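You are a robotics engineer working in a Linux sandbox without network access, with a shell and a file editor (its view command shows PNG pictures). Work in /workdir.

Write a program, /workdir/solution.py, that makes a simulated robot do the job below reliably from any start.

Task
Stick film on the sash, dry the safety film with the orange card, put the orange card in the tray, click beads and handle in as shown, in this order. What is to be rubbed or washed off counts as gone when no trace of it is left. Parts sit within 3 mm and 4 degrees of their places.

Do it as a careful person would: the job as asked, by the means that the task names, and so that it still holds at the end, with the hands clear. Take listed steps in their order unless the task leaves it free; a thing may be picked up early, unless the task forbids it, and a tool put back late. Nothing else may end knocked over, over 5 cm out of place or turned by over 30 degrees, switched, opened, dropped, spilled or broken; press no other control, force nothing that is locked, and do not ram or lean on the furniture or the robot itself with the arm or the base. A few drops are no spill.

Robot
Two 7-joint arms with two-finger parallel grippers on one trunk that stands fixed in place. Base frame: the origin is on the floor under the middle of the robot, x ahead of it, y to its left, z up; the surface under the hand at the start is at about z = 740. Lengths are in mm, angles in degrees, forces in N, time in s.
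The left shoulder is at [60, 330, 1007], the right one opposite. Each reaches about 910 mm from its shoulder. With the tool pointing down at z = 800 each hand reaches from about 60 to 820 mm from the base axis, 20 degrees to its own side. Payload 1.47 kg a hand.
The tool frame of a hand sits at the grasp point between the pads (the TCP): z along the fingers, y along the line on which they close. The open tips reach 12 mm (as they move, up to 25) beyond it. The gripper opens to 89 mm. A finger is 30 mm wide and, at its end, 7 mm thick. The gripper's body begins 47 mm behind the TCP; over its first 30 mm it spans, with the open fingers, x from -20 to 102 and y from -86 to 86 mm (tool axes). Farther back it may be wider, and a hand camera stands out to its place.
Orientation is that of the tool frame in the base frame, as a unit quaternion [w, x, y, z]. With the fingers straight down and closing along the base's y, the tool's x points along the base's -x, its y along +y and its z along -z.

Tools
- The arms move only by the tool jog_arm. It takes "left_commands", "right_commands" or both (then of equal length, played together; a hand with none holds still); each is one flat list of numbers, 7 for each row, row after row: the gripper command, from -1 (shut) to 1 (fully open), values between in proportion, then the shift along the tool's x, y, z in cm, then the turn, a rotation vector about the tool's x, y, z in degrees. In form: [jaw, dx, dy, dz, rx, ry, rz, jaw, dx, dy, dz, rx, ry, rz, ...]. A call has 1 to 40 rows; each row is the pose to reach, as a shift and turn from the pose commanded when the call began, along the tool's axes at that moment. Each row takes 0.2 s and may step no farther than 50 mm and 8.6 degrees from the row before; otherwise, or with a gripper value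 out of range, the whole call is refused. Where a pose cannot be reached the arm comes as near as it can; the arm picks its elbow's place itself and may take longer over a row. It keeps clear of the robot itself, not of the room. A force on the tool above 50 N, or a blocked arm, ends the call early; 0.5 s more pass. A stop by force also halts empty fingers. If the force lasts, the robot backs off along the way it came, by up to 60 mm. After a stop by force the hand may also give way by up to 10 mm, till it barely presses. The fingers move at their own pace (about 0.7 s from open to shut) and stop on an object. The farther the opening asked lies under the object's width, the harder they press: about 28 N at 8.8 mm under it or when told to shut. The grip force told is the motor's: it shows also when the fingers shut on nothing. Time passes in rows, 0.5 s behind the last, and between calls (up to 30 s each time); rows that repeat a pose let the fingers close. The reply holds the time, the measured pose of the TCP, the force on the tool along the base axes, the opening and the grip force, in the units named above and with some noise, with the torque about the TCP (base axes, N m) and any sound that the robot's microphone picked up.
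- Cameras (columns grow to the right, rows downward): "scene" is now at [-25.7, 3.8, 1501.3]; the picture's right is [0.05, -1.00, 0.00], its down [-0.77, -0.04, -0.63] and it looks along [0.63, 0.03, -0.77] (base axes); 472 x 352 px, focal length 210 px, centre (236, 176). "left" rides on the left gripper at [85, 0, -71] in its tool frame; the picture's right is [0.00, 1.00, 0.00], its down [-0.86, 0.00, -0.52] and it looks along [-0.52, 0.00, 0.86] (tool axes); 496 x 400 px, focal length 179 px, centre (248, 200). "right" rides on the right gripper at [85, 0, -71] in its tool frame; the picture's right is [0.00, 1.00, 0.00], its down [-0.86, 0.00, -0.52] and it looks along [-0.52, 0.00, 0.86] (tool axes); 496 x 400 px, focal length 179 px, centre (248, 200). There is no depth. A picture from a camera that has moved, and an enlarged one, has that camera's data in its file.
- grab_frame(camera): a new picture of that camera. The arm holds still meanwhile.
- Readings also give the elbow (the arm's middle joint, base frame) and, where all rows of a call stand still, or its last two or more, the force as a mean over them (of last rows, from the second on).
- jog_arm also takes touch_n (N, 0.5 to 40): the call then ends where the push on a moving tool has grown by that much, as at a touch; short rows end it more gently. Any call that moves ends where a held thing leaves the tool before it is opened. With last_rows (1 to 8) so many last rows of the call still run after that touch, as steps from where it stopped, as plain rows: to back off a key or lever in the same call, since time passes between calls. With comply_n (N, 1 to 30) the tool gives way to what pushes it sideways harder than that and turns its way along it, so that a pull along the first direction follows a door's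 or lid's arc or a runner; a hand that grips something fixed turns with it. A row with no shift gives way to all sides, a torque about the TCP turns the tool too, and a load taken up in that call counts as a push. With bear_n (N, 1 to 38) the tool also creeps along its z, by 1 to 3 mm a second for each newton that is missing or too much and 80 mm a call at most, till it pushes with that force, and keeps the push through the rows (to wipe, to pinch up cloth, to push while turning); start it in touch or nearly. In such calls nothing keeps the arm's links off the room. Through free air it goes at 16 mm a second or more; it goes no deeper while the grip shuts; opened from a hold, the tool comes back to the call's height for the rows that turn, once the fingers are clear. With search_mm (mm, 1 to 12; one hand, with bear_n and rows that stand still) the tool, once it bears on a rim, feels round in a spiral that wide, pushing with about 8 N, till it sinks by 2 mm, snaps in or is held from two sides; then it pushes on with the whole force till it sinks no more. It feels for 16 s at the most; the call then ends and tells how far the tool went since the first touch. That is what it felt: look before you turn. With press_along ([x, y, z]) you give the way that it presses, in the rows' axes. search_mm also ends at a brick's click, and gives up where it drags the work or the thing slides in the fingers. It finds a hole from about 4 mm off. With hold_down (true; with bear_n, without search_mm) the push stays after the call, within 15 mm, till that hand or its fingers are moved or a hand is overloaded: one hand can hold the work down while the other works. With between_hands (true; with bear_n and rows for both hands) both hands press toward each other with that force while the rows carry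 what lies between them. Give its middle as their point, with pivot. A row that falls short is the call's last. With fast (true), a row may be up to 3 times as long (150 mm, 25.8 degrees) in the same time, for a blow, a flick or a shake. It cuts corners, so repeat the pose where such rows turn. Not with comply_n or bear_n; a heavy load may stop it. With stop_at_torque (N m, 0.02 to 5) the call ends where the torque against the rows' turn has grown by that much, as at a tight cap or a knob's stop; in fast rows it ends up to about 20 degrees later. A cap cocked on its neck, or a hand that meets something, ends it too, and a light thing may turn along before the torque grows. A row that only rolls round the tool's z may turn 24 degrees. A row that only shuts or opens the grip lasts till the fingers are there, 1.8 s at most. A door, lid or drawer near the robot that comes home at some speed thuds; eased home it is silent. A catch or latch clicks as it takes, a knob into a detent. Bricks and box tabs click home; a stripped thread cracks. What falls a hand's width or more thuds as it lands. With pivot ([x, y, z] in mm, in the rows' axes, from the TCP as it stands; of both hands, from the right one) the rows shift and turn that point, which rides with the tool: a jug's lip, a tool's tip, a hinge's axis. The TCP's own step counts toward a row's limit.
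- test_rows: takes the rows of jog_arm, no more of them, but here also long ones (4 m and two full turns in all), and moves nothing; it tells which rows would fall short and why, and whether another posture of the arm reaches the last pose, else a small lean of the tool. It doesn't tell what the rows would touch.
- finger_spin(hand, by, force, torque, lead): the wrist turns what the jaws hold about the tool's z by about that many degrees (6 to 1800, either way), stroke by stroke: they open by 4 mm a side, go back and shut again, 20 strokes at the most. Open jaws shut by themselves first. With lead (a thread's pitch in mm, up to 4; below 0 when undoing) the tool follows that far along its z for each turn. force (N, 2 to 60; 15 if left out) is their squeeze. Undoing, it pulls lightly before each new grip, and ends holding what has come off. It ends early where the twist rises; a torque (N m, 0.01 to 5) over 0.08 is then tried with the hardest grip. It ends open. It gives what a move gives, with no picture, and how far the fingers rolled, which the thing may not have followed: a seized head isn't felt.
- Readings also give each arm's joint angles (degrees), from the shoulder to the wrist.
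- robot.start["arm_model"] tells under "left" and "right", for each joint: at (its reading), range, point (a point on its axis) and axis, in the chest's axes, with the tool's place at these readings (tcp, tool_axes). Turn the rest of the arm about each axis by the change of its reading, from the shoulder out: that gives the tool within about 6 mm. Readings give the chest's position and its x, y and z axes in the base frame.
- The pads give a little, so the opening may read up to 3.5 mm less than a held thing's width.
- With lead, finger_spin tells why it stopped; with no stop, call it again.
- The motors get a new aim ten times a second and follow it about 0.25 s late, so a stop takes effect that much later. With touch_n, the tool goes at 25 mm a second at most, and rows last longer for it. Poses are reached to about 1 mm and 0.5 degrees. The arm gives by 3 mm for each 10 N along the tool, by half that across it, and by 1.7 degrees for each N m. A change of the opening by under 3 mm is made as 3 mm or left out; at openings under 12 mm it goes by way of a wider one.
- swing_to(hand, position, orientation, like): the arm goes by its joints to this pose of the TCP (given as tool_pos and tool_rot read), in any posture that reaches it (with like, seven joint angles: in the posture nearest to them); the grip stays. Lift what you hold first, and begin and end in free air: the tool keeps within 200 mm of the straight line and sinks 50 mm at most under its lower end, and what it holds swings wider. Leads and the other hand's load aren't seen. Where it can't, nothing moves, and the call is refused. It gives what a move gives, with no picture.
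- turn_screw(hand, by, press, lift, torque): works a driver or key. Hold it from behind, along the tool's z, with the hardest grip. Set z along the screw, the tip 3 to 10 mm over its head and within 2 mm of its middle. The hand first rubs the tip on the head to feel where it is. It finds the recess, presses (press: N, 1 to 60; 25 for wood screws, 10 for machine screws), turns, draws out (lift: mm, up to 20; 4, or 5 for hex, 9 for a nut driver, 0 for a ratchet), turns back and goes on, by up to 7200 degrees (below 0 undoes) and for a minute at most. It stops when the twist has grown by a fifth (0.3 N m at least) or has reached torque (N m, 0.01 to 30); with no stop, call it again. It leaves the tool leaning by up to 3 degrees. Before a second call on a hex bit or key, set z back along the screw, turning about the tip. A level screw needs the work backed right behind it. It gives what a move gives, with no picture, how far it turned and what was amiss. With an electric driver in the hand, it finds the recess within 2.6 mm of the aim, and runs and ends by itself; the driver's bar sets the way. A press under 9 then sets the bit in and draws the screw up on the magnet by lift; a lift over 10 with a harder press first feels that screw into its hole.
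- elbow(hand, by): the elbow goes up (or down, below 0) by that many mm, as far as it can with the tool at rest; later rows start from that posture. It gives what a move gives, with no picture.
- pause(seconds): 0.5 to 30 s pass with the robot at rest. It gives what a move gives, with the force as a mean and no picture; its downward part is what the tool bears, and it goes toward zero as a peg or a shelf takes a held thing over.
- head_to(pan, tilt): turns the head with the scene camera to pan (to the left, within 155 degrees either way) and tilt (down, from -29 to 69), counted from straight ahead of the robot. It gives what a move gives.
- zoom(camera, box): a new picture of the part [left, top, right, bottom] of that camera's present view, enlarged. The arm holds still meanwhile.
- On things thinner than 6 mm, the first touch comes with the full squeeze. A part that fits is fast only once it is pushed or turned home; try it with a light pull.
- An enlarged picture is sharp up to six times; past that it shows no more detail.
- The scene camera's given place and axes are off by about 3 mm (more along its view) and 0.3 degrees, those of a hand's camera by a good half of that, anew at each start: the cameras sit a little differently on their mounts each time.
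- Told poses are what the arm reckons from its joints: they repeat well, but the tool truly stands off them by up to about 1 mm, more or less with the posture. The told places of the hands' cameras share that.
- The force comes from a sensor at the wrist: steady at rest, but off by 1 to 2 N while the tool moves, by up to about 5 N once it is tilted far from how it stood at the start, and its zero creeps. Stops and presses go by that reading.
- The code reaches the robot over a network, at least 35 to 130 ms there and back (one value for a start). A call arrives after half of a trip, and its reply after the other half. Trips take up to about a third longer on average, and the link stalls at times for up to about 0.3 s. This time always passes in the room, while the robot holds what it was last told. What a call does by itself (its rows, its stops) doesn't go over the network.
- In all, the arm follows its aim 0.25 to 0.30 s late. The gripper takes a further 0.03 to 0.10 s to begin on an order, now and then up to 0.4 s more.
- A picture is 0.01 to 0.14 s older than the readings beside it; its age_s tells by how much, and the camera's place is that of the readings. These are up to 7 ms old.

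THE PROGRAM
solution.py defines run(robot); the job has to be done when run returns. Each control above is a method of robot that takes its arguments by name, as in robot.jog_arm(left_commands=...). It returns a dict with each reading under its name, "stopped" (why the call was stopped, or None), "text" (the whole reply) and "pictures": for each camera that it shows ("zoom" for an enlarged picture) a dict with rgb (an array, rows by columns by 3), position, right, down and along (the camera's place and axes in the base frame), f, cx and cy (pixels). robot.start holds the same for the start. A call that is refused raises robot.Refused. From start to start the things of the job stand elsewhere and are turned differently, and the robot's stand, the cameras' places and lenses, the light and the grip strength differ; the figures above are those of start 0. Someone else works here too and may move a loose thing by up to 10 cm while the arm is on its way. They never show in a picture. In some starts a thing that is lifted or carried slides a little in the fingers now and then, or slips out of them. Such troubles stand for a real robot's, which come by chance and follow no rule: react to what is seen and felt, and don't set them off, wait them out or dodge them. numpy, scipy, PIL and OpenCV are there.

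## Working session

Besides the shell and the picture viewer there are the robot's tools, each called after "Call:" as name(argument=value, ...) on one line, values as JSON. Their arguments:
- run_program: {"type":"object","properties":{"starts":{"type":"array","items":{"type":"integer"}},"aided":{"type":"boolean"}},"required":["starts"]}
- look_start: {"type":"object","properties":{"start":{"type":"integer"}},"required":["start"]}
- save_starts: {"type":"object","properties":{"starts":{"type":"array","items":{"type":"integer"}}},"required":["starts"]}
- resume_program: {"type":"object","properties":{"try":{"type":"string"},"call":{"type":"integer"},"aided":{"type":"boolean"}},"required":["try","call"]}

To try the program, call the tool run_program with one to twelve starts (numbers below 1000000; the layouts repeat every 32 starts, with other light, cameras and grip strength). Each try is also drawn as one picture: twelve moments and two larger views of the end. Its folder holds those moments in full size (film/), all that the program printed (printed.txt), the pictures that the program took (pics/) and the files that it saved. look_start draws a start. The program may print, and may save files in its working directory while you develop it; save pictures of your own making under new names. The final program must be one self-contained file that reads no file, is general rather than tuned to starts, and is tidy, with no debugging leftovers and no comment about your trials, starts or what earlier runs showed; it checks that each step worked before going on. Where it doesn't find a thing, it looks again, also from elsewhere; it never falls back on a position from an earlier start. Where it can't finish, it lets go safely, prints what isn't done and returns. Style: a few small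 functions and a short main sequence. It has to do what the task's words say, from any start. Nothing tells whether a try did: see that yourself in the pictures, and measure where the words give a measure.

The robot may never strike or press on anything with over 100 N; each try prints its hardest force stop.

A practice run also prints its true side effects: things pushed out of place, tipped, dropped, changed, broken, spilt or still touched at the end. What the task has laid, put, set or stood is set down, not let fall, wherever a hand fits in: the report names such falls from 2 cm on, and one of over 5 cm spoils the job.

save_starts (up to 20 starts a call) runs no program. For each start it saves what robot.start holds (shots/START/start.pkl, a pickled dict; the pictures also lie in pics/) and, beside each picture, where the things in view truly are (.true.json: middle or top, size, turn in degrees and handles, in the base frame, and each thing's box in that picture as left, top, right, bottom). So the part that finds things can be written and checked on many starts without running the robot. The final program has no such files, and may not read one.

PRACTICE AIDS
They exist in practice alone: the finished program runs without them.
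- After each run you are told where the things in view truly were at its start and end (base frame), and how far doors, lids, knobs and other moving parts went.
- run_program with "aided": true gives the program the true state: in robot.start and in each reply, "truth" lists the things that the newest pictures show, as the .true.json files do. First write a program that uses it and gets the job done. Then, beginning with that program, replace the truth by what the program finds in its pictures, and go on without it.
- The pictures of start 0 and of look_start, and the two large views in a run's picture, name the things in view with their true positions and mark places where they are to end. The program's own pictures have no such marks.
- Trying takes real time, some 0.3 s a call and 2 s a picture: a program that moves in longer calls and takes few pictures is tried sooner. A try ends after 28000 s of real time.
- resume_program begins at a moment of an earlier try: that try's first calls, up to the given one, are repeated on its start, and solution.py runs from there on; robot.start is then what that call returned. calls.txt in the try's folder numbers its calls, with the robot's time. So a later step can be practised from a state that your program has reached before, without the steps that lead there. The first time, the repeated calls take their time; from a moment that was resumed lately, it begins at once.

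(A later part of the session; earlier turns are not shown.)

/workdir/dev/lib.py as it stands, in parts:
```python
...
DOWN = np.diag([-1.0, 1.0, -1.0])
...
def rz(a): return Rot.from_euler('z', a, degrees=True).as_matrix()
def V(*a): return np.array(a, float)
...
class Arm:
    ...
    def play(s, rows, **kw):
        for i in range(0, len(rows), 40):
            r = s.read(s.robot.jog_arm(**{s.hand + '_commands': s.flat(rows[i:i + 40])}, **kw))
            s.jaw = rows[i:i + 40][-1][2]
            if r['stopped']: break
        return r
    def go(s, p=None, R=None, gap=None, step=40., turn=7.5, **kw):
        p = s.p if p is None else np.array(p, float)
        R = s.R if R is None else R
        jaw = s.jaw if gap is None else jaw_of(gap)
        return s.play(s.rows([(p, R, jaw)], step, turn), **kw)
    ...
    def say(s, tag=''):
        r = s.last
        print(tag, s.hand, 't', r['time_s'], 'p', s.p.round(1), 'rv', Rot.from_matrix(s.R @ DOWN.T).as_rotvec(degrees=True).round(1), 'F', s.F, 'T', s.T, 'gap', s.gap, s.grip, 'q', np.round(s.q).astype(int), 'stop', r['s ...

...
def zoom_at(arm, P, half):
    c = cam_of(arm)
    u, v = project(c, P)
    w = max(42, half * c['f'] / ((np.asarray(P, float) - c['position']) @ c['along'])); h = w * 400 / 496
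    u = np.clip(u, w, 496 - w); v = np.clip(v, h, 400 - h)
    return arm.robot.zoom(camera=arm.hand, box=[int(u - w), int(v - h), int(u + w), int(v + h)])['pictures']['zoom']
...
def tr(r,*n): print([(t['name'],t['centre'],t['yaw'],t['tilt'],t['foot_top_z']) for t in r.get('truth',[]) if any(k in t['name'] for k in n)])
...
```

View /workdir/tmp/a.png

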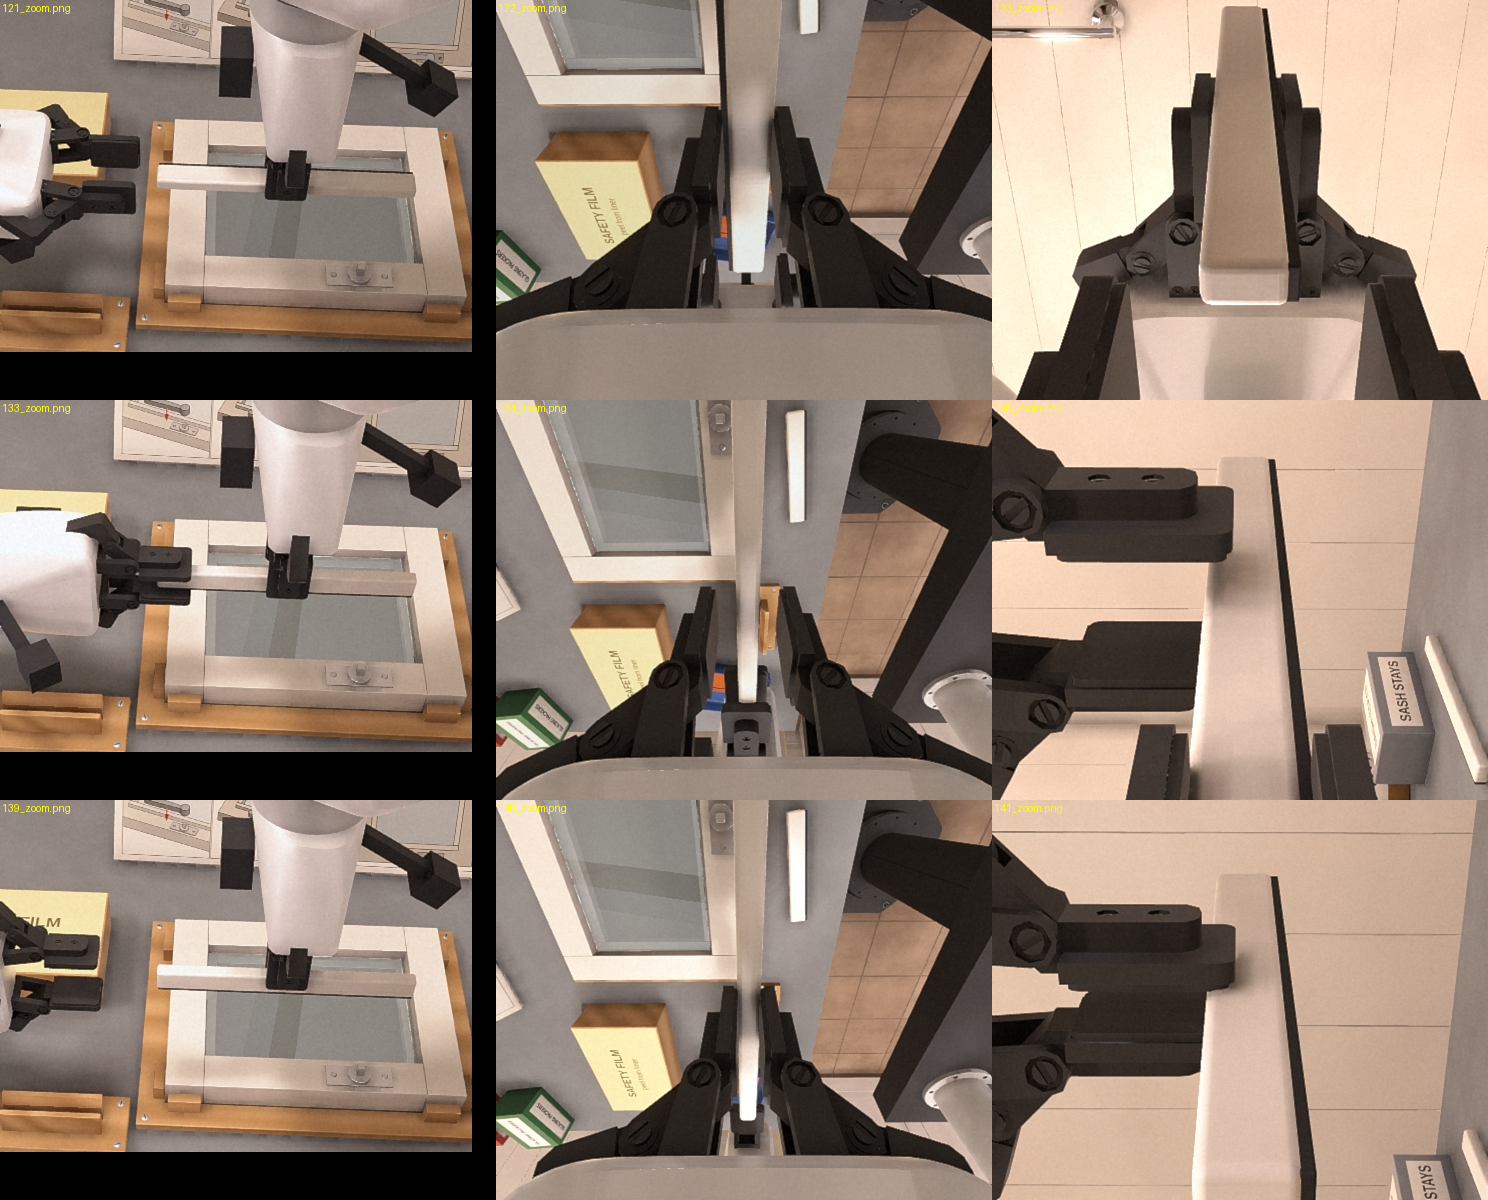

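```bash
cd /workdir; ls; ls runs; cat dev/lib.py; cat dev/kin.py; cat mk.sh; cat viz.py; cat mont.py; head -c 600 dev/ch.py
```

```text
dev
last.sh
mk.sh
mont.py
pics
runs
shots
solution.py
start0
t1.py
t2.py
tmp
viz.py
002_start0
003_start0
004_start0
005_start0
006_start0
007_start0
008_start0
009_start0
010_start0
011_start0
012_start0
013_start0
014_start0
015_start0
016_start0
import numpy as np, cv2
from scipy.spatial.transform import Rotation as Rot

DOWN = np.diag([-1.0, 1.0, -1.0])
def rx(a): return Rot.from_euler('x', a, degrees=True).as_matrix()
def ry(a): return Rot.from_euler('y', a, degrees=True).as_matrix()
def rz(a): return Rot.from_euler('z', a, degrees=True).as_matrix()
def V(*a): return np.array(a, float)
def quat(R):
    x, y, z, w = Rot.from_matrix(R).as_quat()
    return [float(w), float(x), float(y), float(z)]
def jaw_of(gap): return float(np.clip(2 * gap / 89.0 - 1, -1, 1))

class Arm:
    def __init__(s, robot, hand):
        s.robot, s.hand = robot, hand
        s.read(robot.start)
        s.jaw = 1.0 if s.gap > 85 else (-1.0 if s.grip > 5 else jaw_of(s.gap))
    def read(s, r):
        h = s.hand
        s.last = r
        s.p = np.array(r[h + '_tool_pos'], float)
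        w, x, y, z = r[h + '_tool_rot']
        s.R = Rot.from_quat([x, y, z, w]).as_matrix()
        s.F = np.array(r[h + '_contact_force'], float)
        s.T = np.array(r[h + '_torque'], float)
        s.gap = r[h + '_finger_gap']; s.grip = r[h + '_grasp_force']
        s.q = r[h + '_joint angles']
        return r
    def rows(s, poses, step=40., turn=8.):
        out = []; p0, R0 = s.p, s.R
        for p, R, jaw in poses:
            rv = Rot.from_matrix(R0.T @ R).as_rotvec()
            n = max(1, int(np.ceil(max(np.linalg.norm(p - p0) / step, np.degrees(np.linalg.norm(rv)) / turn))))
            for k in range(1, n + 1):
                out.append((p0 + (p - p0) * k / n, R0 @ Rot.from_rotvec(rv * k / n).as_matrix(), jaw))
            p0, R0 = p, R
        return out
    def flat(s, rows):
        f = []
        for p, R, jaw in rows:
            f += [jaw, *(s.R.T @ (p - s.p) / 10), *Rot.from_matrix(s.R.T @ R).as_rotvec(degrees=True)]
        return [float(v) for v in f]
    def play(s, rows, **kw):
        for i in range(0, len(rows), 40):
            r = s.read(s.robot.jog_arm(**{s.hand + '_commands': s.flat(rows[i:i + 40])}, **kw))
            s.jaw = rows[i:i + 40][-1][2]
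            if r['stopped']: break
        return r
    def go(s, p=None, R=None, gap=None, step=40., turn=7.5, **kw):
        p = s.p if p is None else np.array(p, float)
        R = s.R if R is None else R
        jaw = s.jaw if gap is None else jaw_of(gap)
        return s.play(s.rows([(p, R, jaw)], step, turn), **kw)
    def test(s, p, R):
        return s.robot.test_rows(**{s.hand + '_commands': s.flat([(np.array(p, float), R, s.jaw)])})
    def swing(s, p, R, like=None):
        kw = {} if like is None else {'like': [float(v) for v in like]}
        return s.read(s.robot.swing_to(hand=s.hand, position=[float(v) for v in p], orientation=quat(R), **kw))
    def say(s, tag=''):
        r = s.last
        print(tag, s.hand, 't', r['time_s'], 'p', s.p.round(1), 'rv', Rot.from_matrix(s.R @ DOWN.T).as_rotvec(degrees=True).round(1), 'F', s.F, 'T', s.T, 'gap', s.gap, s.grip, 'q', np.round(s.q).astype(int), 'stop', r['stopped'], {k: v for k, v in r.items() if not k.startswith(('left', 'right', 'chest', 'head')) and k not in ('text', 'pictures', 'truth', 'time_s', 'stopped', 'arm_model')})

def project(c, P):
    d = np.asarray(P, float) - c['position']
    z = d @ c['along']
    return np.stack([c['cx'] + c['f'] * (d @ c['right']) / z, c['cy'] + c['f'] * (d @ c['down']) / z], -1)
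def cam_of(arm):
    R = arm.R
    return dict(position=arm.p + R @ V(85, 0, -71), right=R @ V(0, 1, 0), down=R @ V(-.857, 0, -.515), along=R @ V(-.515, 0, .857), f=179., cx=248., cy=200.)
def zoom_at(arm, P, half):
    c = cam_of(arm)
    u, v = project(c, P)
    w = max(42, half * c['f'] / ((np.asarray(P, float) - c['position']) @ c['along'])); h = w * 400 / 496
    u = np.clip(u, w, 496 - w); v = np.clip(v, h, 400 - h)
    return arm.robot.zoom(camera=arm.hand, box=[int(u - w), int(v - h), int(u + w), int(v + h)])['pictures']['zoom']
def truth(r):
    for t in r.get('truth', []): print('   ', t)
def pinchR(pitch,side=1):
    z=V(np.cos(np.radians(pitch)),0,-np.sin(np.radians(pitch))); x=V(0,side,0)
    return np.c_[x,np.cross(z,x),z]
def tcp(tip,R): return tip-R[:,2]*24
def tr(r,*n): print([(t['name'],t['centre'],t['yaw'],t['tilt'],t['foot_top_z']) for t in r.get('truth',[]) if any(k in t['name'] for k in n)])
def frame(x,z):
    x=np.array(x,float); z=np.array(z,float); z/=np.linalg.norm(z); x=x-z*(x@z); x/=np.linalg.norm(x)
    return np.c_[x,np.cross(z,x),z]

class Chain:
    def __init__(s, start, hand):
        m = start['arm_model'][hand]
        s.at, s.range = np.radians(m['at']), np.radians(m['range'])
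        s.point = np.array(m['point']) + start['chest position']
        s.axis = np.array(m['axis']) / np.linalg.norm(m['axis'], axis=1)[:, None]
        s.tcp = np.array(m['tcp']) + start['chest position']
        s.R0 = Rot.from_matrix(np.array(m['tool_axes']).T).as_matrix()
    def fk(s, q):
        R, t = np.eye(3), np.zeros(3)
        P, A = np.zeros((7, 3)), np.zeros((7, 3))
        for i in range(7):
            P[i], A[i] = R @ s.point[i] + t, R @ s.axis[i]
            Ri = cv2.Rodrigues(s.axis[i] * (q[i] - s.at[i]))[0]
            t = t + R @ (s.point[i] - Ri @ s.point[i]); R = R @ Ri
        return R @ s.tcp + t, R @ s.R0, P, A
    def ik(s, p, R, q0, pref=None, n=60):
        q = np.radians(q0); lo, hi = s.range[:, 0] + .05, s.range[:, 1] - .05
        for k in range(n):
            pc, Rc, P, A = s.fk(q)
            e = np.r_[(p - pc) / 300, cv2.Rodrigues(R @ Rc.T)[0].ravel()]
            J = np.vstack([np.cross(A, pc - P).T / 300, A.T])
            Ji = J.T @ np.linalg.inv(J @ J.T + 1e-3 * np.eye(6))
            d = Ji @ e
            if pref is not None and k < n - 15:
                d += (np.eye(7) - Ji @ J) @ (np.radians(pref) - q) * .3
            elif np.abs(e).max() < 1e-3: break
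            q = np.clip(q + d * min(1, .4 / max(np.abs(d).max(), 1e-9)), lo, hi)
        return np.degrees(q), float(np.linalg.norm(e) * 300)

HOME = [20., 0., 0., 105., 0., 75., 0.]
def posture(ch, p, R, seeds=None, near=None):
    best = None
    for q1, q5, q7 in seeds or [(a, b, c) for a in (20,) for b in (0, 80, -80) for c in (-120, 0, 120)]:
        q0 = np.array([q1, 0, 0, 105, q5, 75, q7], float)
        pref = q0.copy(); pref[4] = 0; pref[6] = 0
        q, e = ch.ik(np.array(p, float), R, q0, pref)
        margin = np.min(np.minimum(q - np.degrees(ch.range[:, 0]), np.degrees(ch.range[:, 1]) - q))
        cost = e * 100 + np.abs(q[[1, 2, 4]]).sum() * .3 + max(0, 30 - margin) * 5
        if near is not None: cost += np.abs(q - near).sum() * .1
        if best is None or cost < best[0]: best = cost, q, e
    return best[1], best[2]
def sw(arm, p, R):
    if not hasattr(arm, 'ch'): arm.ch = Chain(CH, arm.hand)
    q, e = posture(arm.ch, p, R, near=np.array(arm.q))
    print('plan', q.round(), round(e, 1))
    return arm.swing(p, R, q)
#!/bin/bash
cat dev/lib.py dev/kin.py dev/ch.py - > solution.py
import json,numpy as np,cv2,glob
from PIL import Image
exec(open('/workdir/dev/lib.py').read())
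np.set_printoptions(precision=2,suppress=True,linewidth=160)
def load(f):
    c=json.load(open(f[:-4]+'.json')); c={k:(np.array(v) if isinstance(v,list) else v) for k,v in c.items()}
    c['rgb']=np.array(Image.open(f).convert('RGB')); return c
def ortho(c,xr,yr,z,s=2.,grid=10):
    xs=np.arange(xr[1],xr[0],-1/s); ys=np.arange(yr[1],yr[0],-1/s)
    X,Y=np.meshgrid(xs,ys,indexing='ij')
    uv=(project(c,np.stack([X,Y,0*X+z],-1))-.5).astype(np.float32)
    im=cv2.remap(c['rgb'],uv[...,0],uv[...,1],cv2.INTER_CUBIC)
    if grid:
        for x in range(int(np.ceil(xr[0]/grid)*grid),int(xr[1]),grid):
            r=int(round((xr[1]-x)*s)); im[min(r,im.shape[0]-1),::4]=(0,255,255); cv2.putText(im,str(x),(0,r-1),0,.35,(255,255,0))
        for y in range(int(np.ceil(yr[0]/grid)*grid),int(yr[1]),grid):
            r=int(round((yr[1]-y)*s)); im[::4,min(r,im.shape[1]-1)]=(0,255,255)
            if y%(2*grid)==0: cv2.putText(im,str(y),(r,10),0,.35,(255,255,0))
    return im
def save(f,ims,cols=None):
    if not isinstance(ims,list): ims=[ims]
    ims=[np.dstack([i]*3) if i.ndim==2 else i for i in ims]
    cols=cols or len(ims); h=max(i.shape[0] for i in ims); w=max(i.shape[1] for i in ims)
    M=np.zeros((h*((len(ims)+cols-1)//cols),w*cols,3),np.uint8)
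    for k,i in enumerate(ims): M[k//cols*h:k//cols*h+i.shape[0],k%cols*w:k%cols*w+i.shape[1]]=i
    Image.fromarray(M).save(f)
import sys
from PIL import Image, ImageDraw
def mont(out, files, cols=2, scale=1.0, rot=False):
    ims=[Image.open(f).convert('RGB') for f in files]
    if rot: ims=[i.rotate(180) for i in ims]
    ims=[i.resize((int(i.width*scale),int(i.height*scale)),Image.LANCZOS) for i in ims]
    w=max(i.width for i in ims);h=max(i.height for i in ims)
    rows=(len(ims)+cols-1)//cols
    M=Image.new('RGB',(w*cols,h*rows))
    for k,i in enumerate(ims):
        d=ImageDraw.Draw(i); d.text((2,2),files[k].split('/')[-1],fill=(255,255,0))
        M.paste(i,((k%cols)*w,(k//cols)*h))
    M.save(out)
if __name__=='__main__':
    mont(sys.argv[1],sys.argv[4:],int(sys.argv[2]),abs(float(sys.argv[3])),float(sys.argv[3])<0)
CH={'arm_model': {'left': {'at': [66.45, -43.99, -24.83, 117.72, -17.43, 102.98, -135.96], 'range': [[-175.0, 175.0], [-116.0, 118.0], [-175.0, 175.0], [-3.0, 181.0], [-175.0, 175.0], [-95.0, 178.0], [-175.0, 175.0]], 'point': [[60.0, 330.0, 0.0], [60.0, 330.0, 0.0], [-21.3, 516.6, 210.8], [12.6, 493.9, 243.9], [256.8, 290.0, 392.5], [256.8, 290.0, 392.5], [311.4, 237.3, 295.4]], 'axis': [[0.0, 0.0, -1.0], [0.9167, 0.3995, 0.0], [0.2775, -0.6367, -0.7194], [0.7114, 0.6395, -0.2916], [-0.7007, 0.6776, -0.2234], [0.6951, 0.7189, 0.0003], [0.0007, -0.0011, 1.0]], 'slides': [False, False, False, F
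```

View /workdir/start0/pics/000_scene.png

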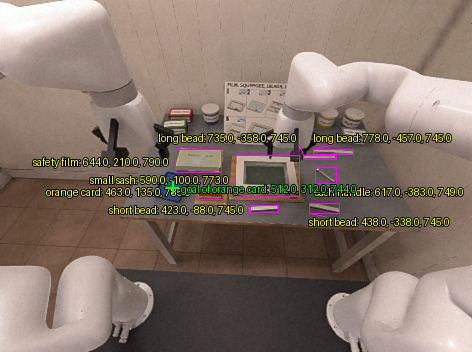

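```bash
cd /workdir; ls runs/016_start0 runs/016_start0/pics | head -50; sed -n '/^CH=/,$p' solution.py | tail -n +2; cat runs/016_start0/printed.txt | tail -20; cat shots/0/pics/*scene*.true.json | head -c 3000
```

```text
runs/016_start0:
calls.txt
film
film.png
pics
printed.txt
solution.py

runs/016_start0/pics:
109_zoom.json
109_zoom.png
121_zoom.json
121_zoom.png
122_zoom.json
122_zoom.png
123_zoom.json
123_zoom.png
133_zoom.json
133_zoom.png
134_zoom.json
134_zoom.png
135_zoom.json
135_zoom.png
139_zoom.json
139_zoom.png
140_zoom.json
140_zoom.png
141_zoom.json
141_zoom.png
def run(robot):
    L,Rr=Arm(robot,'left'),Arm(robot,'right')
    def shot(P,h=90): 
        r=robot.zoom(camera='scene',box=[200,130,300,205]); tr(r,'long'); zoom_at(Rr,P,130); zoom_at(L,P,60)
    R=rz(92)@DOWN
    sw(Rr,V(735,-358,860),R); Rr.go(V(735,-358,800),R,gap=40); Rr.go(V(735,-358,766),R,step=15); Rr.say()
    Rr.go(gap=0); Rr.say()
    Rr.go(V(735,-358,900)); 
    c=V(480,-60,930); R=rz(90)@DOWN
    Rr.go(c+V(0,0,20.5),R); Rr.go(c+V(0,0,20.5),R); Rr.say()
    RL=frame((0,0,-1),(0,-1,0)); pl=c+V(0,99.5-25+23.5,0)
    sw(L,pl+V(0,70,0),RL); L.go(pl+V(0,40,0),RL,gap=40); L.say(); shot(c+V(0,60,0))
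    L.go(pl,RL,step=15); L.say(); L.go(pl,RL,gap=0); L.say(); Rr.read(L.last); Rr.say()
    Rr.go(gap=40); Rr.go(Rr.p+V(0,0,35)); L.read(Rr.last); L.say()
    RL=ry(90)@RL
    L.go(pl,RL,turn=8); L.go(pl,RL); L.say();
    Rr.go(c+V(0,0,10-6+24),R,gap=30); shot(c)
    Rr.go(c+V(0,0,10-6+24),R,gap=0); Rr.say(); L.read(Rr.last); L.say()
    L.go(gap=40); L.go(L.p+V(0,70,0)); shot(c)
plan [  8.  49. -17.  64.  14.  69.  79.] 0.0
 right t 108.4 p [ 735.6 -358.1  766.2] rv [ 0.1  0.1 91.9] F [0.  0.2 0.3] T [-0.03 -0.01  0.01] gap 39.6 0.1 q [  8  57 -18  67  17  59  78] stop None {}
 right t 109.6 p [ 735.4 -358.   766. ] rv [ 0.3  0.1 91.9] F [0.  0.  0.9] T [ 0.05  0.   -0.01] gap 19.9 27.1 q [  8  57 -18  67  17  59  78] stop None {}
 right t 114.7 p [480.8 -59.9 950.5] rv [-0.3 -0.3 89.8] F [ 0.3 -0.4 -0.2] T [0.06 0.04 0.  ] gap 19.9 28.4 q [ 44   6 -12 112   1  61 122] stop None {}
plan [ -3.  21.  -1. 131.  87.  92.  28.] 0.2
 left t 118.2 p [480.   78.5 930.1] rv [-69.1 -68.9 -69.4] F [-0.9  1.3  0.5] T [ 0.07 -0.02  0.13] gap 39.6 0.0 q [ -1  21   2 131  90  89  29] stop None {}
[('long bead', [778.0, -457.0, 745.0], -91.0, 90, [740.0, 751.0]), ('long bead', [480.0, -60.0, 930.0], -90.0, 90, [924.0, 936.0])]
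 left t 119.7 p [480.7  37.4 930.5] rv [-69.5 -69.5 -69.2] F [-1.2  1.2  0.9] T [ 0.1  -0.01  0.18] gap 39.6 0.0 q [  2  22   5 130  95  85  28] stop None {}
 left t 121.0 p [479.8  38.3 929.8] rv [-69.2 -69.9 -69.3] F [-0.1  0.4  1.5] T [ 0.04 -0.01  0.16] gap 19.9 27.7 q [  2  22   5 130  95  86  28] stop None {}
 right t 121.0 p [479.9 -59.5 949.9] rv [-0.4 -0.1 90. ] F [-0.5  0.6 -1. ] T [-0.03  0.05  0.05] gap 19.9 28.1 q [ 44   7 -12 112   1  61 122] stop None {}
 left t 122.9 p [479.8  38.5 929.8] rv [-69.2 -69.6 -69.5] F [-0.6  1.1  1. ] T [ 0.15 -0.02  0.07] gap 19.9 27.8 q [  2  21   5 130  95  85  28] stop None {}
 left t 126.7 p [480.8  37.9 929.8] rv [-89.8   0.3   0.4] F [-1.   1.1  0.5] T [ 0.08 -0.02  0.14] gap 19.9 28.1 q [  0  21   7 130  95  84 119] stop None {}
[('long bead', [778.0, -457.0, 745.0], -91.0, 90, [740.0, 751.0]), ('long bead', [480.0, -60.0, 930.0], -90.0, 0, [920.0, 940.0])]
 right t 129.1 p [480.  -60.3 958.1] rv [ 0.1 -0.1 90.2] F [ 0.1 -0.4  1. ] T [ 0.18 -0.02  0.14] gap 11.2 27.9 q [ 44   6 -12 111   1  63 122] stop None {}
 left t 129.1 p [480.5  37.8 929.8] rv [-89.8   0.4   0.3] F [-1.4  1.2  0.8] T [ 0.07 -0.05 -0.05] gap 19.9 27.8 q [  0  21   7 130  95  85 119] stop None {}
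[('long bead', [778.0, -457.0, 745.0], -91.0, 90, [740.0, 751.0]), ('long bead', [480.0, -60.0, 929.0], -90.0, 0, [919.0, 939.0])]
{"time_s": 0.0, "things": [{"name": "safety film", "centre": [644.0, 210.0, 790.0], "size": [196.0, 136.0, 0.0], "yaw": -90.0, "tilt": 0, "foot_top_z": [790.0, 791.0], "box": [175, 149, 221, 172]}, {"name": "orange card", "centre": [463.0, 135.0, 785.0], "size": [100.0, 8.0, 72.0], "yaw": -90.0, "tilt": 5, "foot_top_z": [749.0, 821.0], "box": [197, 186, 223, 199]}, {"name": "tray", "top": [512.0, 312.0, 744.0], "size": [116.0, 130.0], "yaw": -102.0}, {"name": "long bead", "centre": [778.0, -457.0, 745.0], "size": [199.0, 11.0, 20.0], "yaw": -91.0, "tilt": 90, "foot_top_z": [740.0, 751.0], "box": [313, 149, 353, 154]}, {"name": "short bead", "centre": [423.0, -88.0, 745.0], "size": [11.0, 116.0, 20.0], "yaw": -173.0, "tilt": 90, "foot_top_z": [740.0, 751.0], "box": [250, 205, 278, 212]}, {"name": "long bead", "centre": [735.0, -358.0, 745.0], "size": [199.0, 11.0, 20.0], "yaw": -88.0, "tilt": 90, "foot_top_z": [740.0, 751.0], "box": [303, 155, 336, 159]}, {"name": "short bead", "centre": [438.0, -338.0, 745.0], "size": [11.0, 116.0, 20.0], "yaw": 168.0, "tilt": 90, "foot_top_z": [740.0, 751.0], "box": [309, 203, 339, 213]}, {"name": "sash handle", "centre": [617.0, -383.0, 749.0], "size": [106.0, 21.0, 18.0], "yaw": 42.0, "tilt": 0, "foot_top_z": [740.0, 758.0], "box": [315, 167, 336, 183]}, {"name": "small sash", "centre": [590.0, -100.0, 773.0], "size": [270.0, 210.0, 45.0], "yaw": -90.0, "tilt": 0, "foot_top_z": [750.0, 795.0], "box": [235, 155, 299, 196]}]}
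```

```bash
cd /workdir; ./mk.sh <<'E'
def run(robot):
    L,Rr=Arm(robot,'left'),Arm(robot,'right')
    def shot(P,h=90): 
        r=robot.zoom(camera='scene',box=[225,145,310,208]); tr(r,'long','sash'); zoom_at(Rr,P,130)
    R=rz(90)@DOWN
    L.go(L.p+V(0,100,50))
    g=V(526,-100,766.7+39)
    Rr.go(g+V(0,0,40),R); Rr.go(g+V(0,0,18),R); Rr.say(); shot(g-V(0,0,30))
    r=Rr.go(g+V(0,0,-2),R,touch_n=4,step=5); Rr.say(); print(r['text']); shot(g-V(0,0,30))
    r=Rr.play([(Rr.p,Rr.R,-1)]*10,bear_n=15); Rr.say(); print(r['text']); shot(g-V(0,0,30))
    r=Rr.play([(Rr.p,Rr.R,-1)]*10,bear_n=28); Rr.say(); print(r['text']); shot(g-V(0,0,30))
    Rr.go(gap=20); Rr.go(Rr.p+V(0,0,60)); shot(g-V(0,0,30))
E
```

```text
(no output)
```

Call:
resume_program(try="016_start0", call=114, aided=true)

```text
start 0: the program ran to its end; ended at 146 s after 18 calls; force stops 0; side effects: none; picture: runs/017_start0/film.png
truly, at the start (base frame, mm): safety film middle [644.0, 210.0, 790.0], turned -90.0 degrees; orange card middle [463.0, 135.0, 785.0], turned -90.0 degrees; tray top [512.0, 312.0, 744.0], turned -102.0 degrees; long bead middle [778.0, -457.0, 745.0], turned -91.0 degrees; short bead middle [423.0, -88.0, 745.0], turned -173.0 degrees; long bead middle [735.0, -358.0, 745.0], turned -88.0 degrees; short bead middle [438.0, -338.0, 745.0], turned 168.0 degrees; sash handle middle [617.0, -383.0, 749.0], turned 42.0 degrees; small sash middle [590.0, -100.0, 773.0], turned -90.0 degrees
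truly, at the end (base frame, mm): safety film middle [592.0, -98.0, 767.0], turned -90.0 degrees; orange card middle [506.0, 289.0, 747.0], turned 168.0 degrees; tray top [512.0, 312.0, 744.0], turned -102.0 degrees; short bead middle [423.0, -88.0, 745.0], turned -173.0 degrees; long bead middle [526.0, -100.0, 777.0], turned -90.0 degrees; short bead middle [438.0, -338.0, 745.0], turned 168.0 degrees; sash handle middle [617.0, -383.0, 749.0], turned 42.0 degrees; small sash middle [590.0, -100.0, 773.0], turned -90.0 degrees; drip tray middle [512.0, 312.0, 751.0], turned -102.0 degrees; sash leaflet middle [910.0, -102.0, 873.0], turned -92.0 degrees
rce: [-6.5, -3.24, 14.15]
right_torque: [-0.13, 0.15, 0.01]
right_finger_gap: 10.8
right_grasp_force: 27.9
right_joint angles: [37.7, 22.6, -12.0, 116.2, 6.9, 41.8, 111.4]
right_elbow: [193.2, -241.1, 1257.9]
right joints allow a turn about the tool's z of: [100.0, -330.0]
chest position: [-0.4, -0.0, 1006.9]
chest axes: [[1.0, 0.0, 0.0004], [0.0, 1.0, 0.0], [-0.0004, 0.0, 1.0]]
head pan, tilt: [2.9, 50.6]
[('long bead', [778.0, -457.0, 745.0], -91.0, 90, [740.0, 751.0]), ('long bead', [526.0, -100.0, 778.0], -90.0, 0, [768.0, 788.0]), ('sash handle', [617.0, -383.0, 749.0], 42.0, 0, [740.0, 758.0]), ('small sash', [590.0, -100.0, 773.0], -90.0, 0, [750.0, 795.0]), ('sash leaflet', [910.0, -102.0, 873.0], -92.0, 0, [740.0, 1005.0])]
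 right t 142.7 p [ 526.3 -100.   806. ] rv [ 0.   0.  89.8] F [-13.1  -7.5  28. ] T [-0.19  0.3   0.01] gap 10.8 27.6 q [ 38  23 -12 116   7  42 111] stop None {'heard': 'snap'}
time_s: 142.7
left_tool_pos: [478.6, 208.3, 979.6]
left_tool_rot: [0.001, 0.003, -0.706, 0.708]
left_contact_force: [-0.9, 1.0, 0.8]
left_mean force: [-0.88, 1.02, 0.74]
left_torque: [0.12, -0.02, 0.12]
left_finger_gap: 40.0
left_grasp_force: 0.1
left_joint angles: [-14.2, 16.3, -4.6, 127.9, 75.8, 101.8, 124.5]
left_elbow: [188.1, 366.9, 1272.9]
right_tool_pos: [526.3, -100.0, 806.0]
right_tool_rot: [0.0, -0.706, 0.708, 0.0]
right_contact_force: [-13.1, -7.5, 28.0]
right_mean force: [-12.37, -6.89, 26.81]
right_torque: [-0.19, 0.3, 0.01]
right_finger_gap: 10.8
right_grasp_force: 27.6
right_joint angles: [37.6, 22.8, -12.0, 116.1, 7.0, 41.8, 111.4]
right_elbow: [194.1, -240.1, 1257.1]
right joints allow a turn about the tool's z of: [100.0, -330.0]
chest position: [-0.7, -0.1, 1007.1]
chest axes: [[1.0, 0.0, 0.0008], [0.0, 1.0, 0.0001], [-0.0008, -0.0001, 1.0]]
head pan, tilt: [2.9, 50.6]
heard: snap
[('long bead', [778.0, -457.0, 745.0], -91.0, 90, [740.0, 751.0]), ('long bead', [526.0, -100.0, 777.0], -90.0, 0, [767.0, 788.0]), ('sash handle', [617.0, -383.0, 749.0], 42.0, 0, [740.0, 758.0]), ('small sash', [590.0, -100.0, 773.0], -90.0, 0, [750.0, 795.0]), ('sash leaflet', [910.0, -102.0, 873.0], -92.0, 0, [740.0, 1005.0])]
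[('long bead', [778.0, -457.0, 745.0], -91.0, 90, [740.0, 751.0]), ('long bead', [526.0, -100.0, 777.0], -90.0, 0, [767.0, 787.0]), ('sash handle', [617.0, -383.0, 749.0], 42.0, 0, [740.0, 758.0]), ('small sash', [590.0, -100.0, 773.0], -90.0, 0, [750.0, 795.0]), ('sash leaflet', [910.0, -102.0, 873.0], -92.0, 0, [740.0, 1005.0])]
```

```bash
cd /workdir; grep -E "^ right|heard|^\[" runs/017_start0/printed.txt | cut -c1-260; ls runs/017_start0/pics; python3 mont.py tmp/m.png 3 1 $(ls runs/017_start0/pics/*.png | tail -10 | sed -n '1p;2p;3p;4p;9p;10p')
```

```text
 right t 135.0 p [ 525.7 -100.4  823.9] rv [ 0.  0. 90.] F [-0.5 -0.1  0.1] T [ 0.01 -0.07  0.01] gap 10.8 28.2 q [ 38  21 -12 116   6  44 112] stop None {}
[('long bead', [778.0, -457.0, 745.0], -91.0, 90, [740.0, 751.0]), ('long bead', [525.0, -100.0, 795.0], -90.0, 0, [785.0, 806.0]), ('sash handle', [617.0, -383.0, 749.0], 42.0, 0, [740.0, 758.0]), ('small sash', [590.0, -100.0, 773.0], -90.0, 0, [750.0, 795.0
 right t 137.2 p [ 525.9 -100.1  807.3] rv [-0.1 -0.1 90. ] F [ 0.  -0.2  0.9] T [-0.03 -0.01  0.  ] gap 10.8 27.4 q [ 38  22 -12 116   7  42 112] stop stopped in row 5 (right hand): the force on the tool changed by as much as was asked; the commanded pose now
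[('long bead', [778.0, -457.0, 745.0], -91.0, 90, [740.0, 751.0]), ('long bead', [526.0, -100.0, 779.0], -90.0, 0, [769.0, 789.0]), ('sash handle', [617.0, -383.0, 749.0], 42.0, 0, [740.0, 758.0]), ('small sash', [590.0, -100.0, 773.0], -90.0, 0, [750.0, 795.0
 right t 139.9 p [ 526.1 -100.1  807. ] rv [ 0.  0. 90.] F [-7.6 -3.6 16.1] T [-0.13  0.15  0.01] gap 10.8 27.9 q [ 38  23 -12 116   7  42 111] stop None {}
[('long bead', [778.0, -457.0, 745.0], -91.0, 90, [740.0, 751.0]), ('long bead', [526.0, -100.0, 778.0], -90.0, 0, [768.0, 788.0]), ('sash handle', [617.0, -383.0, 749.0], 42.0, 0, [740.0, 758.0]), ('small sash', [590.0, -100.0, 773.0], -90.0, 0, [750.0, 795.0
 right t 142.7 p [ 526.3 -100.   806. ] rv [ 0.   0.  89.8] F [-13.1  -7.5  28. ] T [-0.19  0.3   0.01] gap 10.8 27.6 q [ 38  23 -12 116   7  42 111] stop None {'heard': 'snap'}
heard: snap
[('long bead', [778.0, -457.0, 745.0], -91.0, 90, [740.0, 751.0]), ('long bead', [526.0, -100.0, 777.0], -90.0, 0, [767.0, 788.0]), ('sash handle', [617.0, -383.0, 749.0], 42.0, 0, [740.0, 758.0]), ('small sash', [590.0, -100.0, 773.0], -90.0, 0, [750.0, 795.0
[('long bead', [778.0, -457.0, 745.0], -91.0, 90, [740.0, 751.0]), ('long bead', [526.0, -100.0, 777.0], -90.0, 0, [767.0, 787.0]), ('sash handle', [617.0, -383.0, 749.0], 42.0, 0, [740.0, 758.0]), ('small sash', [590.0, -100.0, 773.0], -90.0, 0, [750.0, 795.0
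142_zoom.json
142_zoom.png
147_zoom.json
147_zoom.png
148_zoom.json
148_zoom.png
150_zoom.json
150_zoom.png
151_zoom.json
151_zoom.png
154_zoom.json
154_zoom.png
155_zoom.json
155_zoom.png
157_zoom.json
157_zoom.png
158_zoom.json
158_zoom.png
161_zoom.json
161_zoom.png
162_zoom.json
162_zoom.png
```

View /workdir/tmp/m.png

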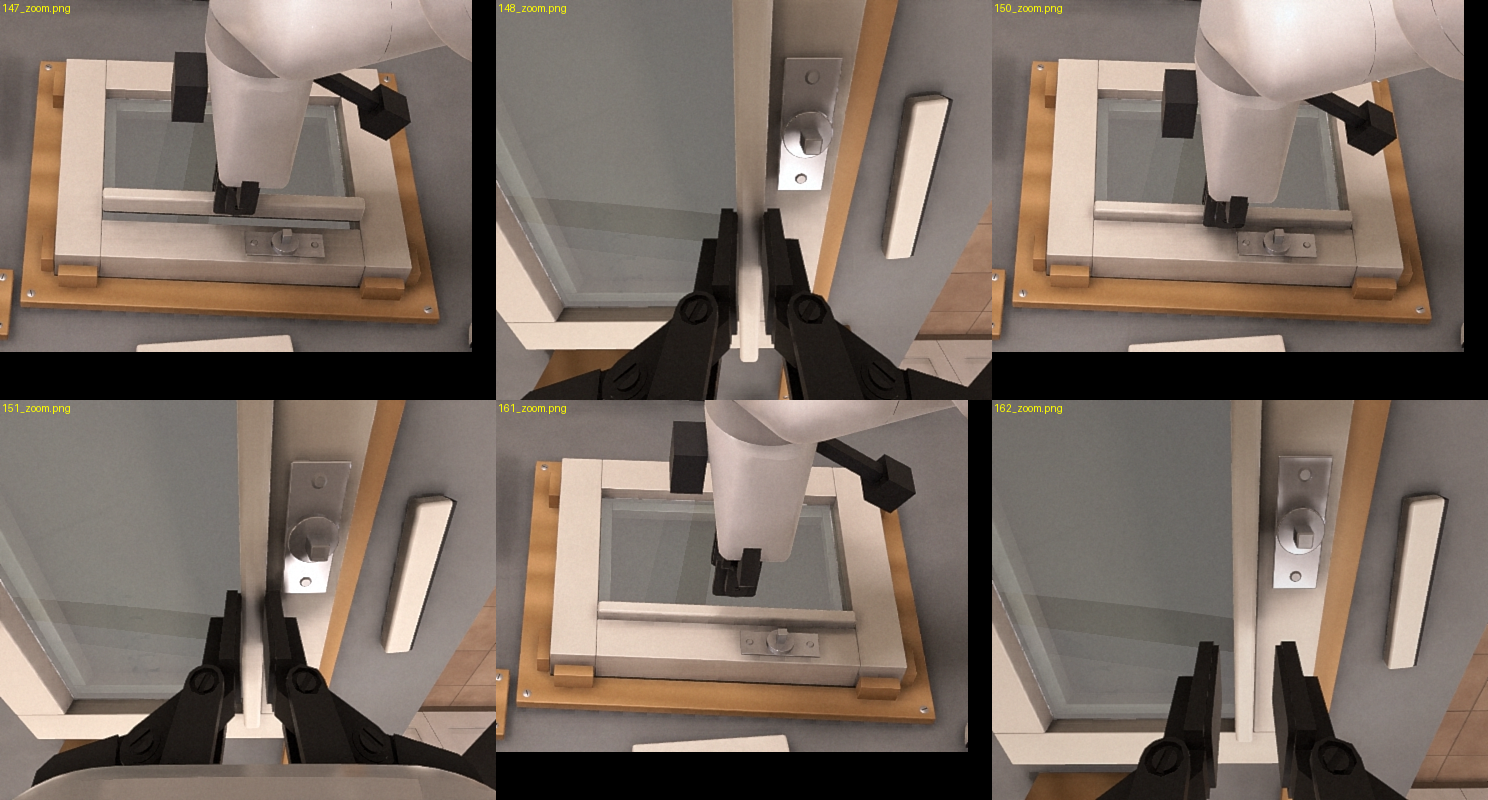

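```bash
cd /workdir; ./mk.sh <<'E'
def run(robot):
    L,Rr=Arm(robot,'left'),Arm(robot,'right')
    def shot(P,h=90): 
        r=robot.zoom(camera='scene',box=[225,145,310,208]); tr(r,'long')
    R=rz(90)@DOWN
    L.go(L.p+V(0,100,50))
    g=V(525.5,-100,766.7+39)
    Rr.go(g+V(0,0,40),R)
    for d in [(0,0),(2,0),(4,0),(-1,0),(2,1),(2,-1),(2,2),(2,-2),(-2,0),(2,3)]:
        d=V(*d,0)
        Rr.go(g+d+V(0,0,18),R); Rr.go(g+d+V(0,0,18),R)
        r=Rr.go(g+d+V(0,0,-2),R,touch_n=3,step=4); print(d, (Rr.p-g).round(1), Rr.F, Rr.T, r.get('heard'));
        Rr.go(g+d+V(0,0,18),R)
    shot(g)
    d=V(2.5,0,0)
    Rr.go(g+d+V(0,0,18),R); Rr.go(g+d+V(0,0,18),R)
    r=Rr.go(g+d+V(0,0,-2),R,touch_n=3,step=4); print(d, (Rr.p-g).round(1), Rr.F, Rr.T, r.get('heard'));
    for f in (18,22,26,30,36):
        r=Rr.play([(Rr.p,Rr.R,-1)]*8,bear_n=f); print(f, (Rr.p-g).round(1), Rr.F, Rr.T, r.get('heard'))
        if r.get('heard'): break
    Rr.go(gap=20); Rr.go(Rr.p+V(0,0,60)); shot(g-V(0,0,30))
E
```

```text
(no output)
```

Call:
resume_program(try="016_start0", call=114, aided=true)

```text
start 0: the program ran to its end; ended at 187 s after 51 calls; force stops 0; side effects: none; picture: runs/018_start0/film.png
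truly, at the start (base frame, mm): safety film middle [644.0, 210.0, 790.0], turned -90.0 degrees; orange card middle [463.0, 135.0, 785.0], turned -90.0 degrees; tray top [512.0, 312.0, 744.0], turned -102.0 degrees; long bead middle [778.0, -457.0, 745.0], turned -91.0 degrees; short bead middle [423.0, -88.0, 745.0], turned -173.0 degrees; long bead middle [735.0, -358.0, 745.0], turned -88.0 degrees; short bead middle [438.0, -338.0, 745.0], turned 168.0 degrees; sash handle middle [617.0, -383.0, 749.0], turned 42.0 degrees; small sash middle [590.0, -100.0, 773.0], turned -90.0 degrees
truly, at the end (base frame, mm): safety film middle [592.0, -98.0, 767.0], turned -90.0 degrees; orange card middle [506.0, 289.0, 747.0], turned 168.0 degrees; tray top [512.0, 312.0, 744.0], turned -102.0 degrees; long bead middle [778.0, -457.0, 745.0], turned -91.0 degrees; short bead middle [423.0, -88.0, 745.0], turned -173.0 degrees; long bead middle [526.0, -100.0, 777.0], turned -90.0 degrees; short bead middle [438.0, -338.0, 745.0], turned 168.0 degrees; sash handle middle [617.0, -383.0, 749.0], turned 42.0 degrees; small sash middle [590.0, -100.0, 773.0], turned -90.0 degrees; drip tray middle [512.0, 312.0, 751.0], turned -102.0 degrees; sash leaflet middle [910.0, -102.0, 873.0], turned -92.0 degrees
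[0. 0. 0.] [ 0.  -0.2  1.9] [-0.4 -0.2  1.3] [-0.01 -0.09  0.  ] None
[2. 0. 0.] [2.6 0.1 1.6] [-0.1  0.2  0.8] [-0.02 -0.07  0.01] None
[4. 0. 0.] [ 4.7  0.3 -0.1] [ 0.2 -0.4  1.2] [ 0.07 -0.02  0.  ] None
[-1.  0.  0.] [-0.4 -0.3  2.7] [2.5 0.1 0.5] [ 0.08 -0.04  0.01] None
[2. 1. 0.] [2.5 0.6 1.5] [ 0.4 -1.   1.2] [0.06 0.04 0.  ] None
[ 2. -1.  0.] [ 1.5 -0.3  8.4] [ 0.  -0.2  0.4] [0.02 0.01 0.  ] None
[2. 2. 0.] [3.5 1.4 9.3] [ 0.  -2.3  1.9] [0.05 0.02 0.02] None
[ 2. -2.  0.] [ 2.  -2.  11.2] [-0.5  0.6  0.9] [-0.06 -0.08  0.01] None
[-2.  0.  0.] [-2.   0.9 11.8] [-0.1  0.2  0.7] [0.01 0.02 0.01] None
[2. 3. 0.] [ 1.9  2.7 11.9] [-0.3 -0.2  0.6] [ 0.04 -0.04  0.  ] None
[('long bead', [778.0, -457.0, 745.0], -91.0, 90, [740.0, 751.0]), ('long bead', [528.0, -97.0, 795.0], -90.0, 1, [784.0, 805.0])]
[2.5 0.  0. ] [1.4 0.6 1.8] [-2.4 -0.8  0.2] [0.01 0.1  0.02] None
18 [1.9 0.8 1.3] [-10.5  -5.1  18.4] [0.02 0.33 0.03] None
22 [1.1 0.2 0.2] [-13.1  -6.2  22.9] [-0.03  0.38  0.02] snap
[('long bead', [778.0, -457.0, 745.0], -91.0, 90, [740.0, 751.0]), ('long bead', [526.0, -100.0, 777.0], -90.0, 0, [767.0, 787.0])]
```

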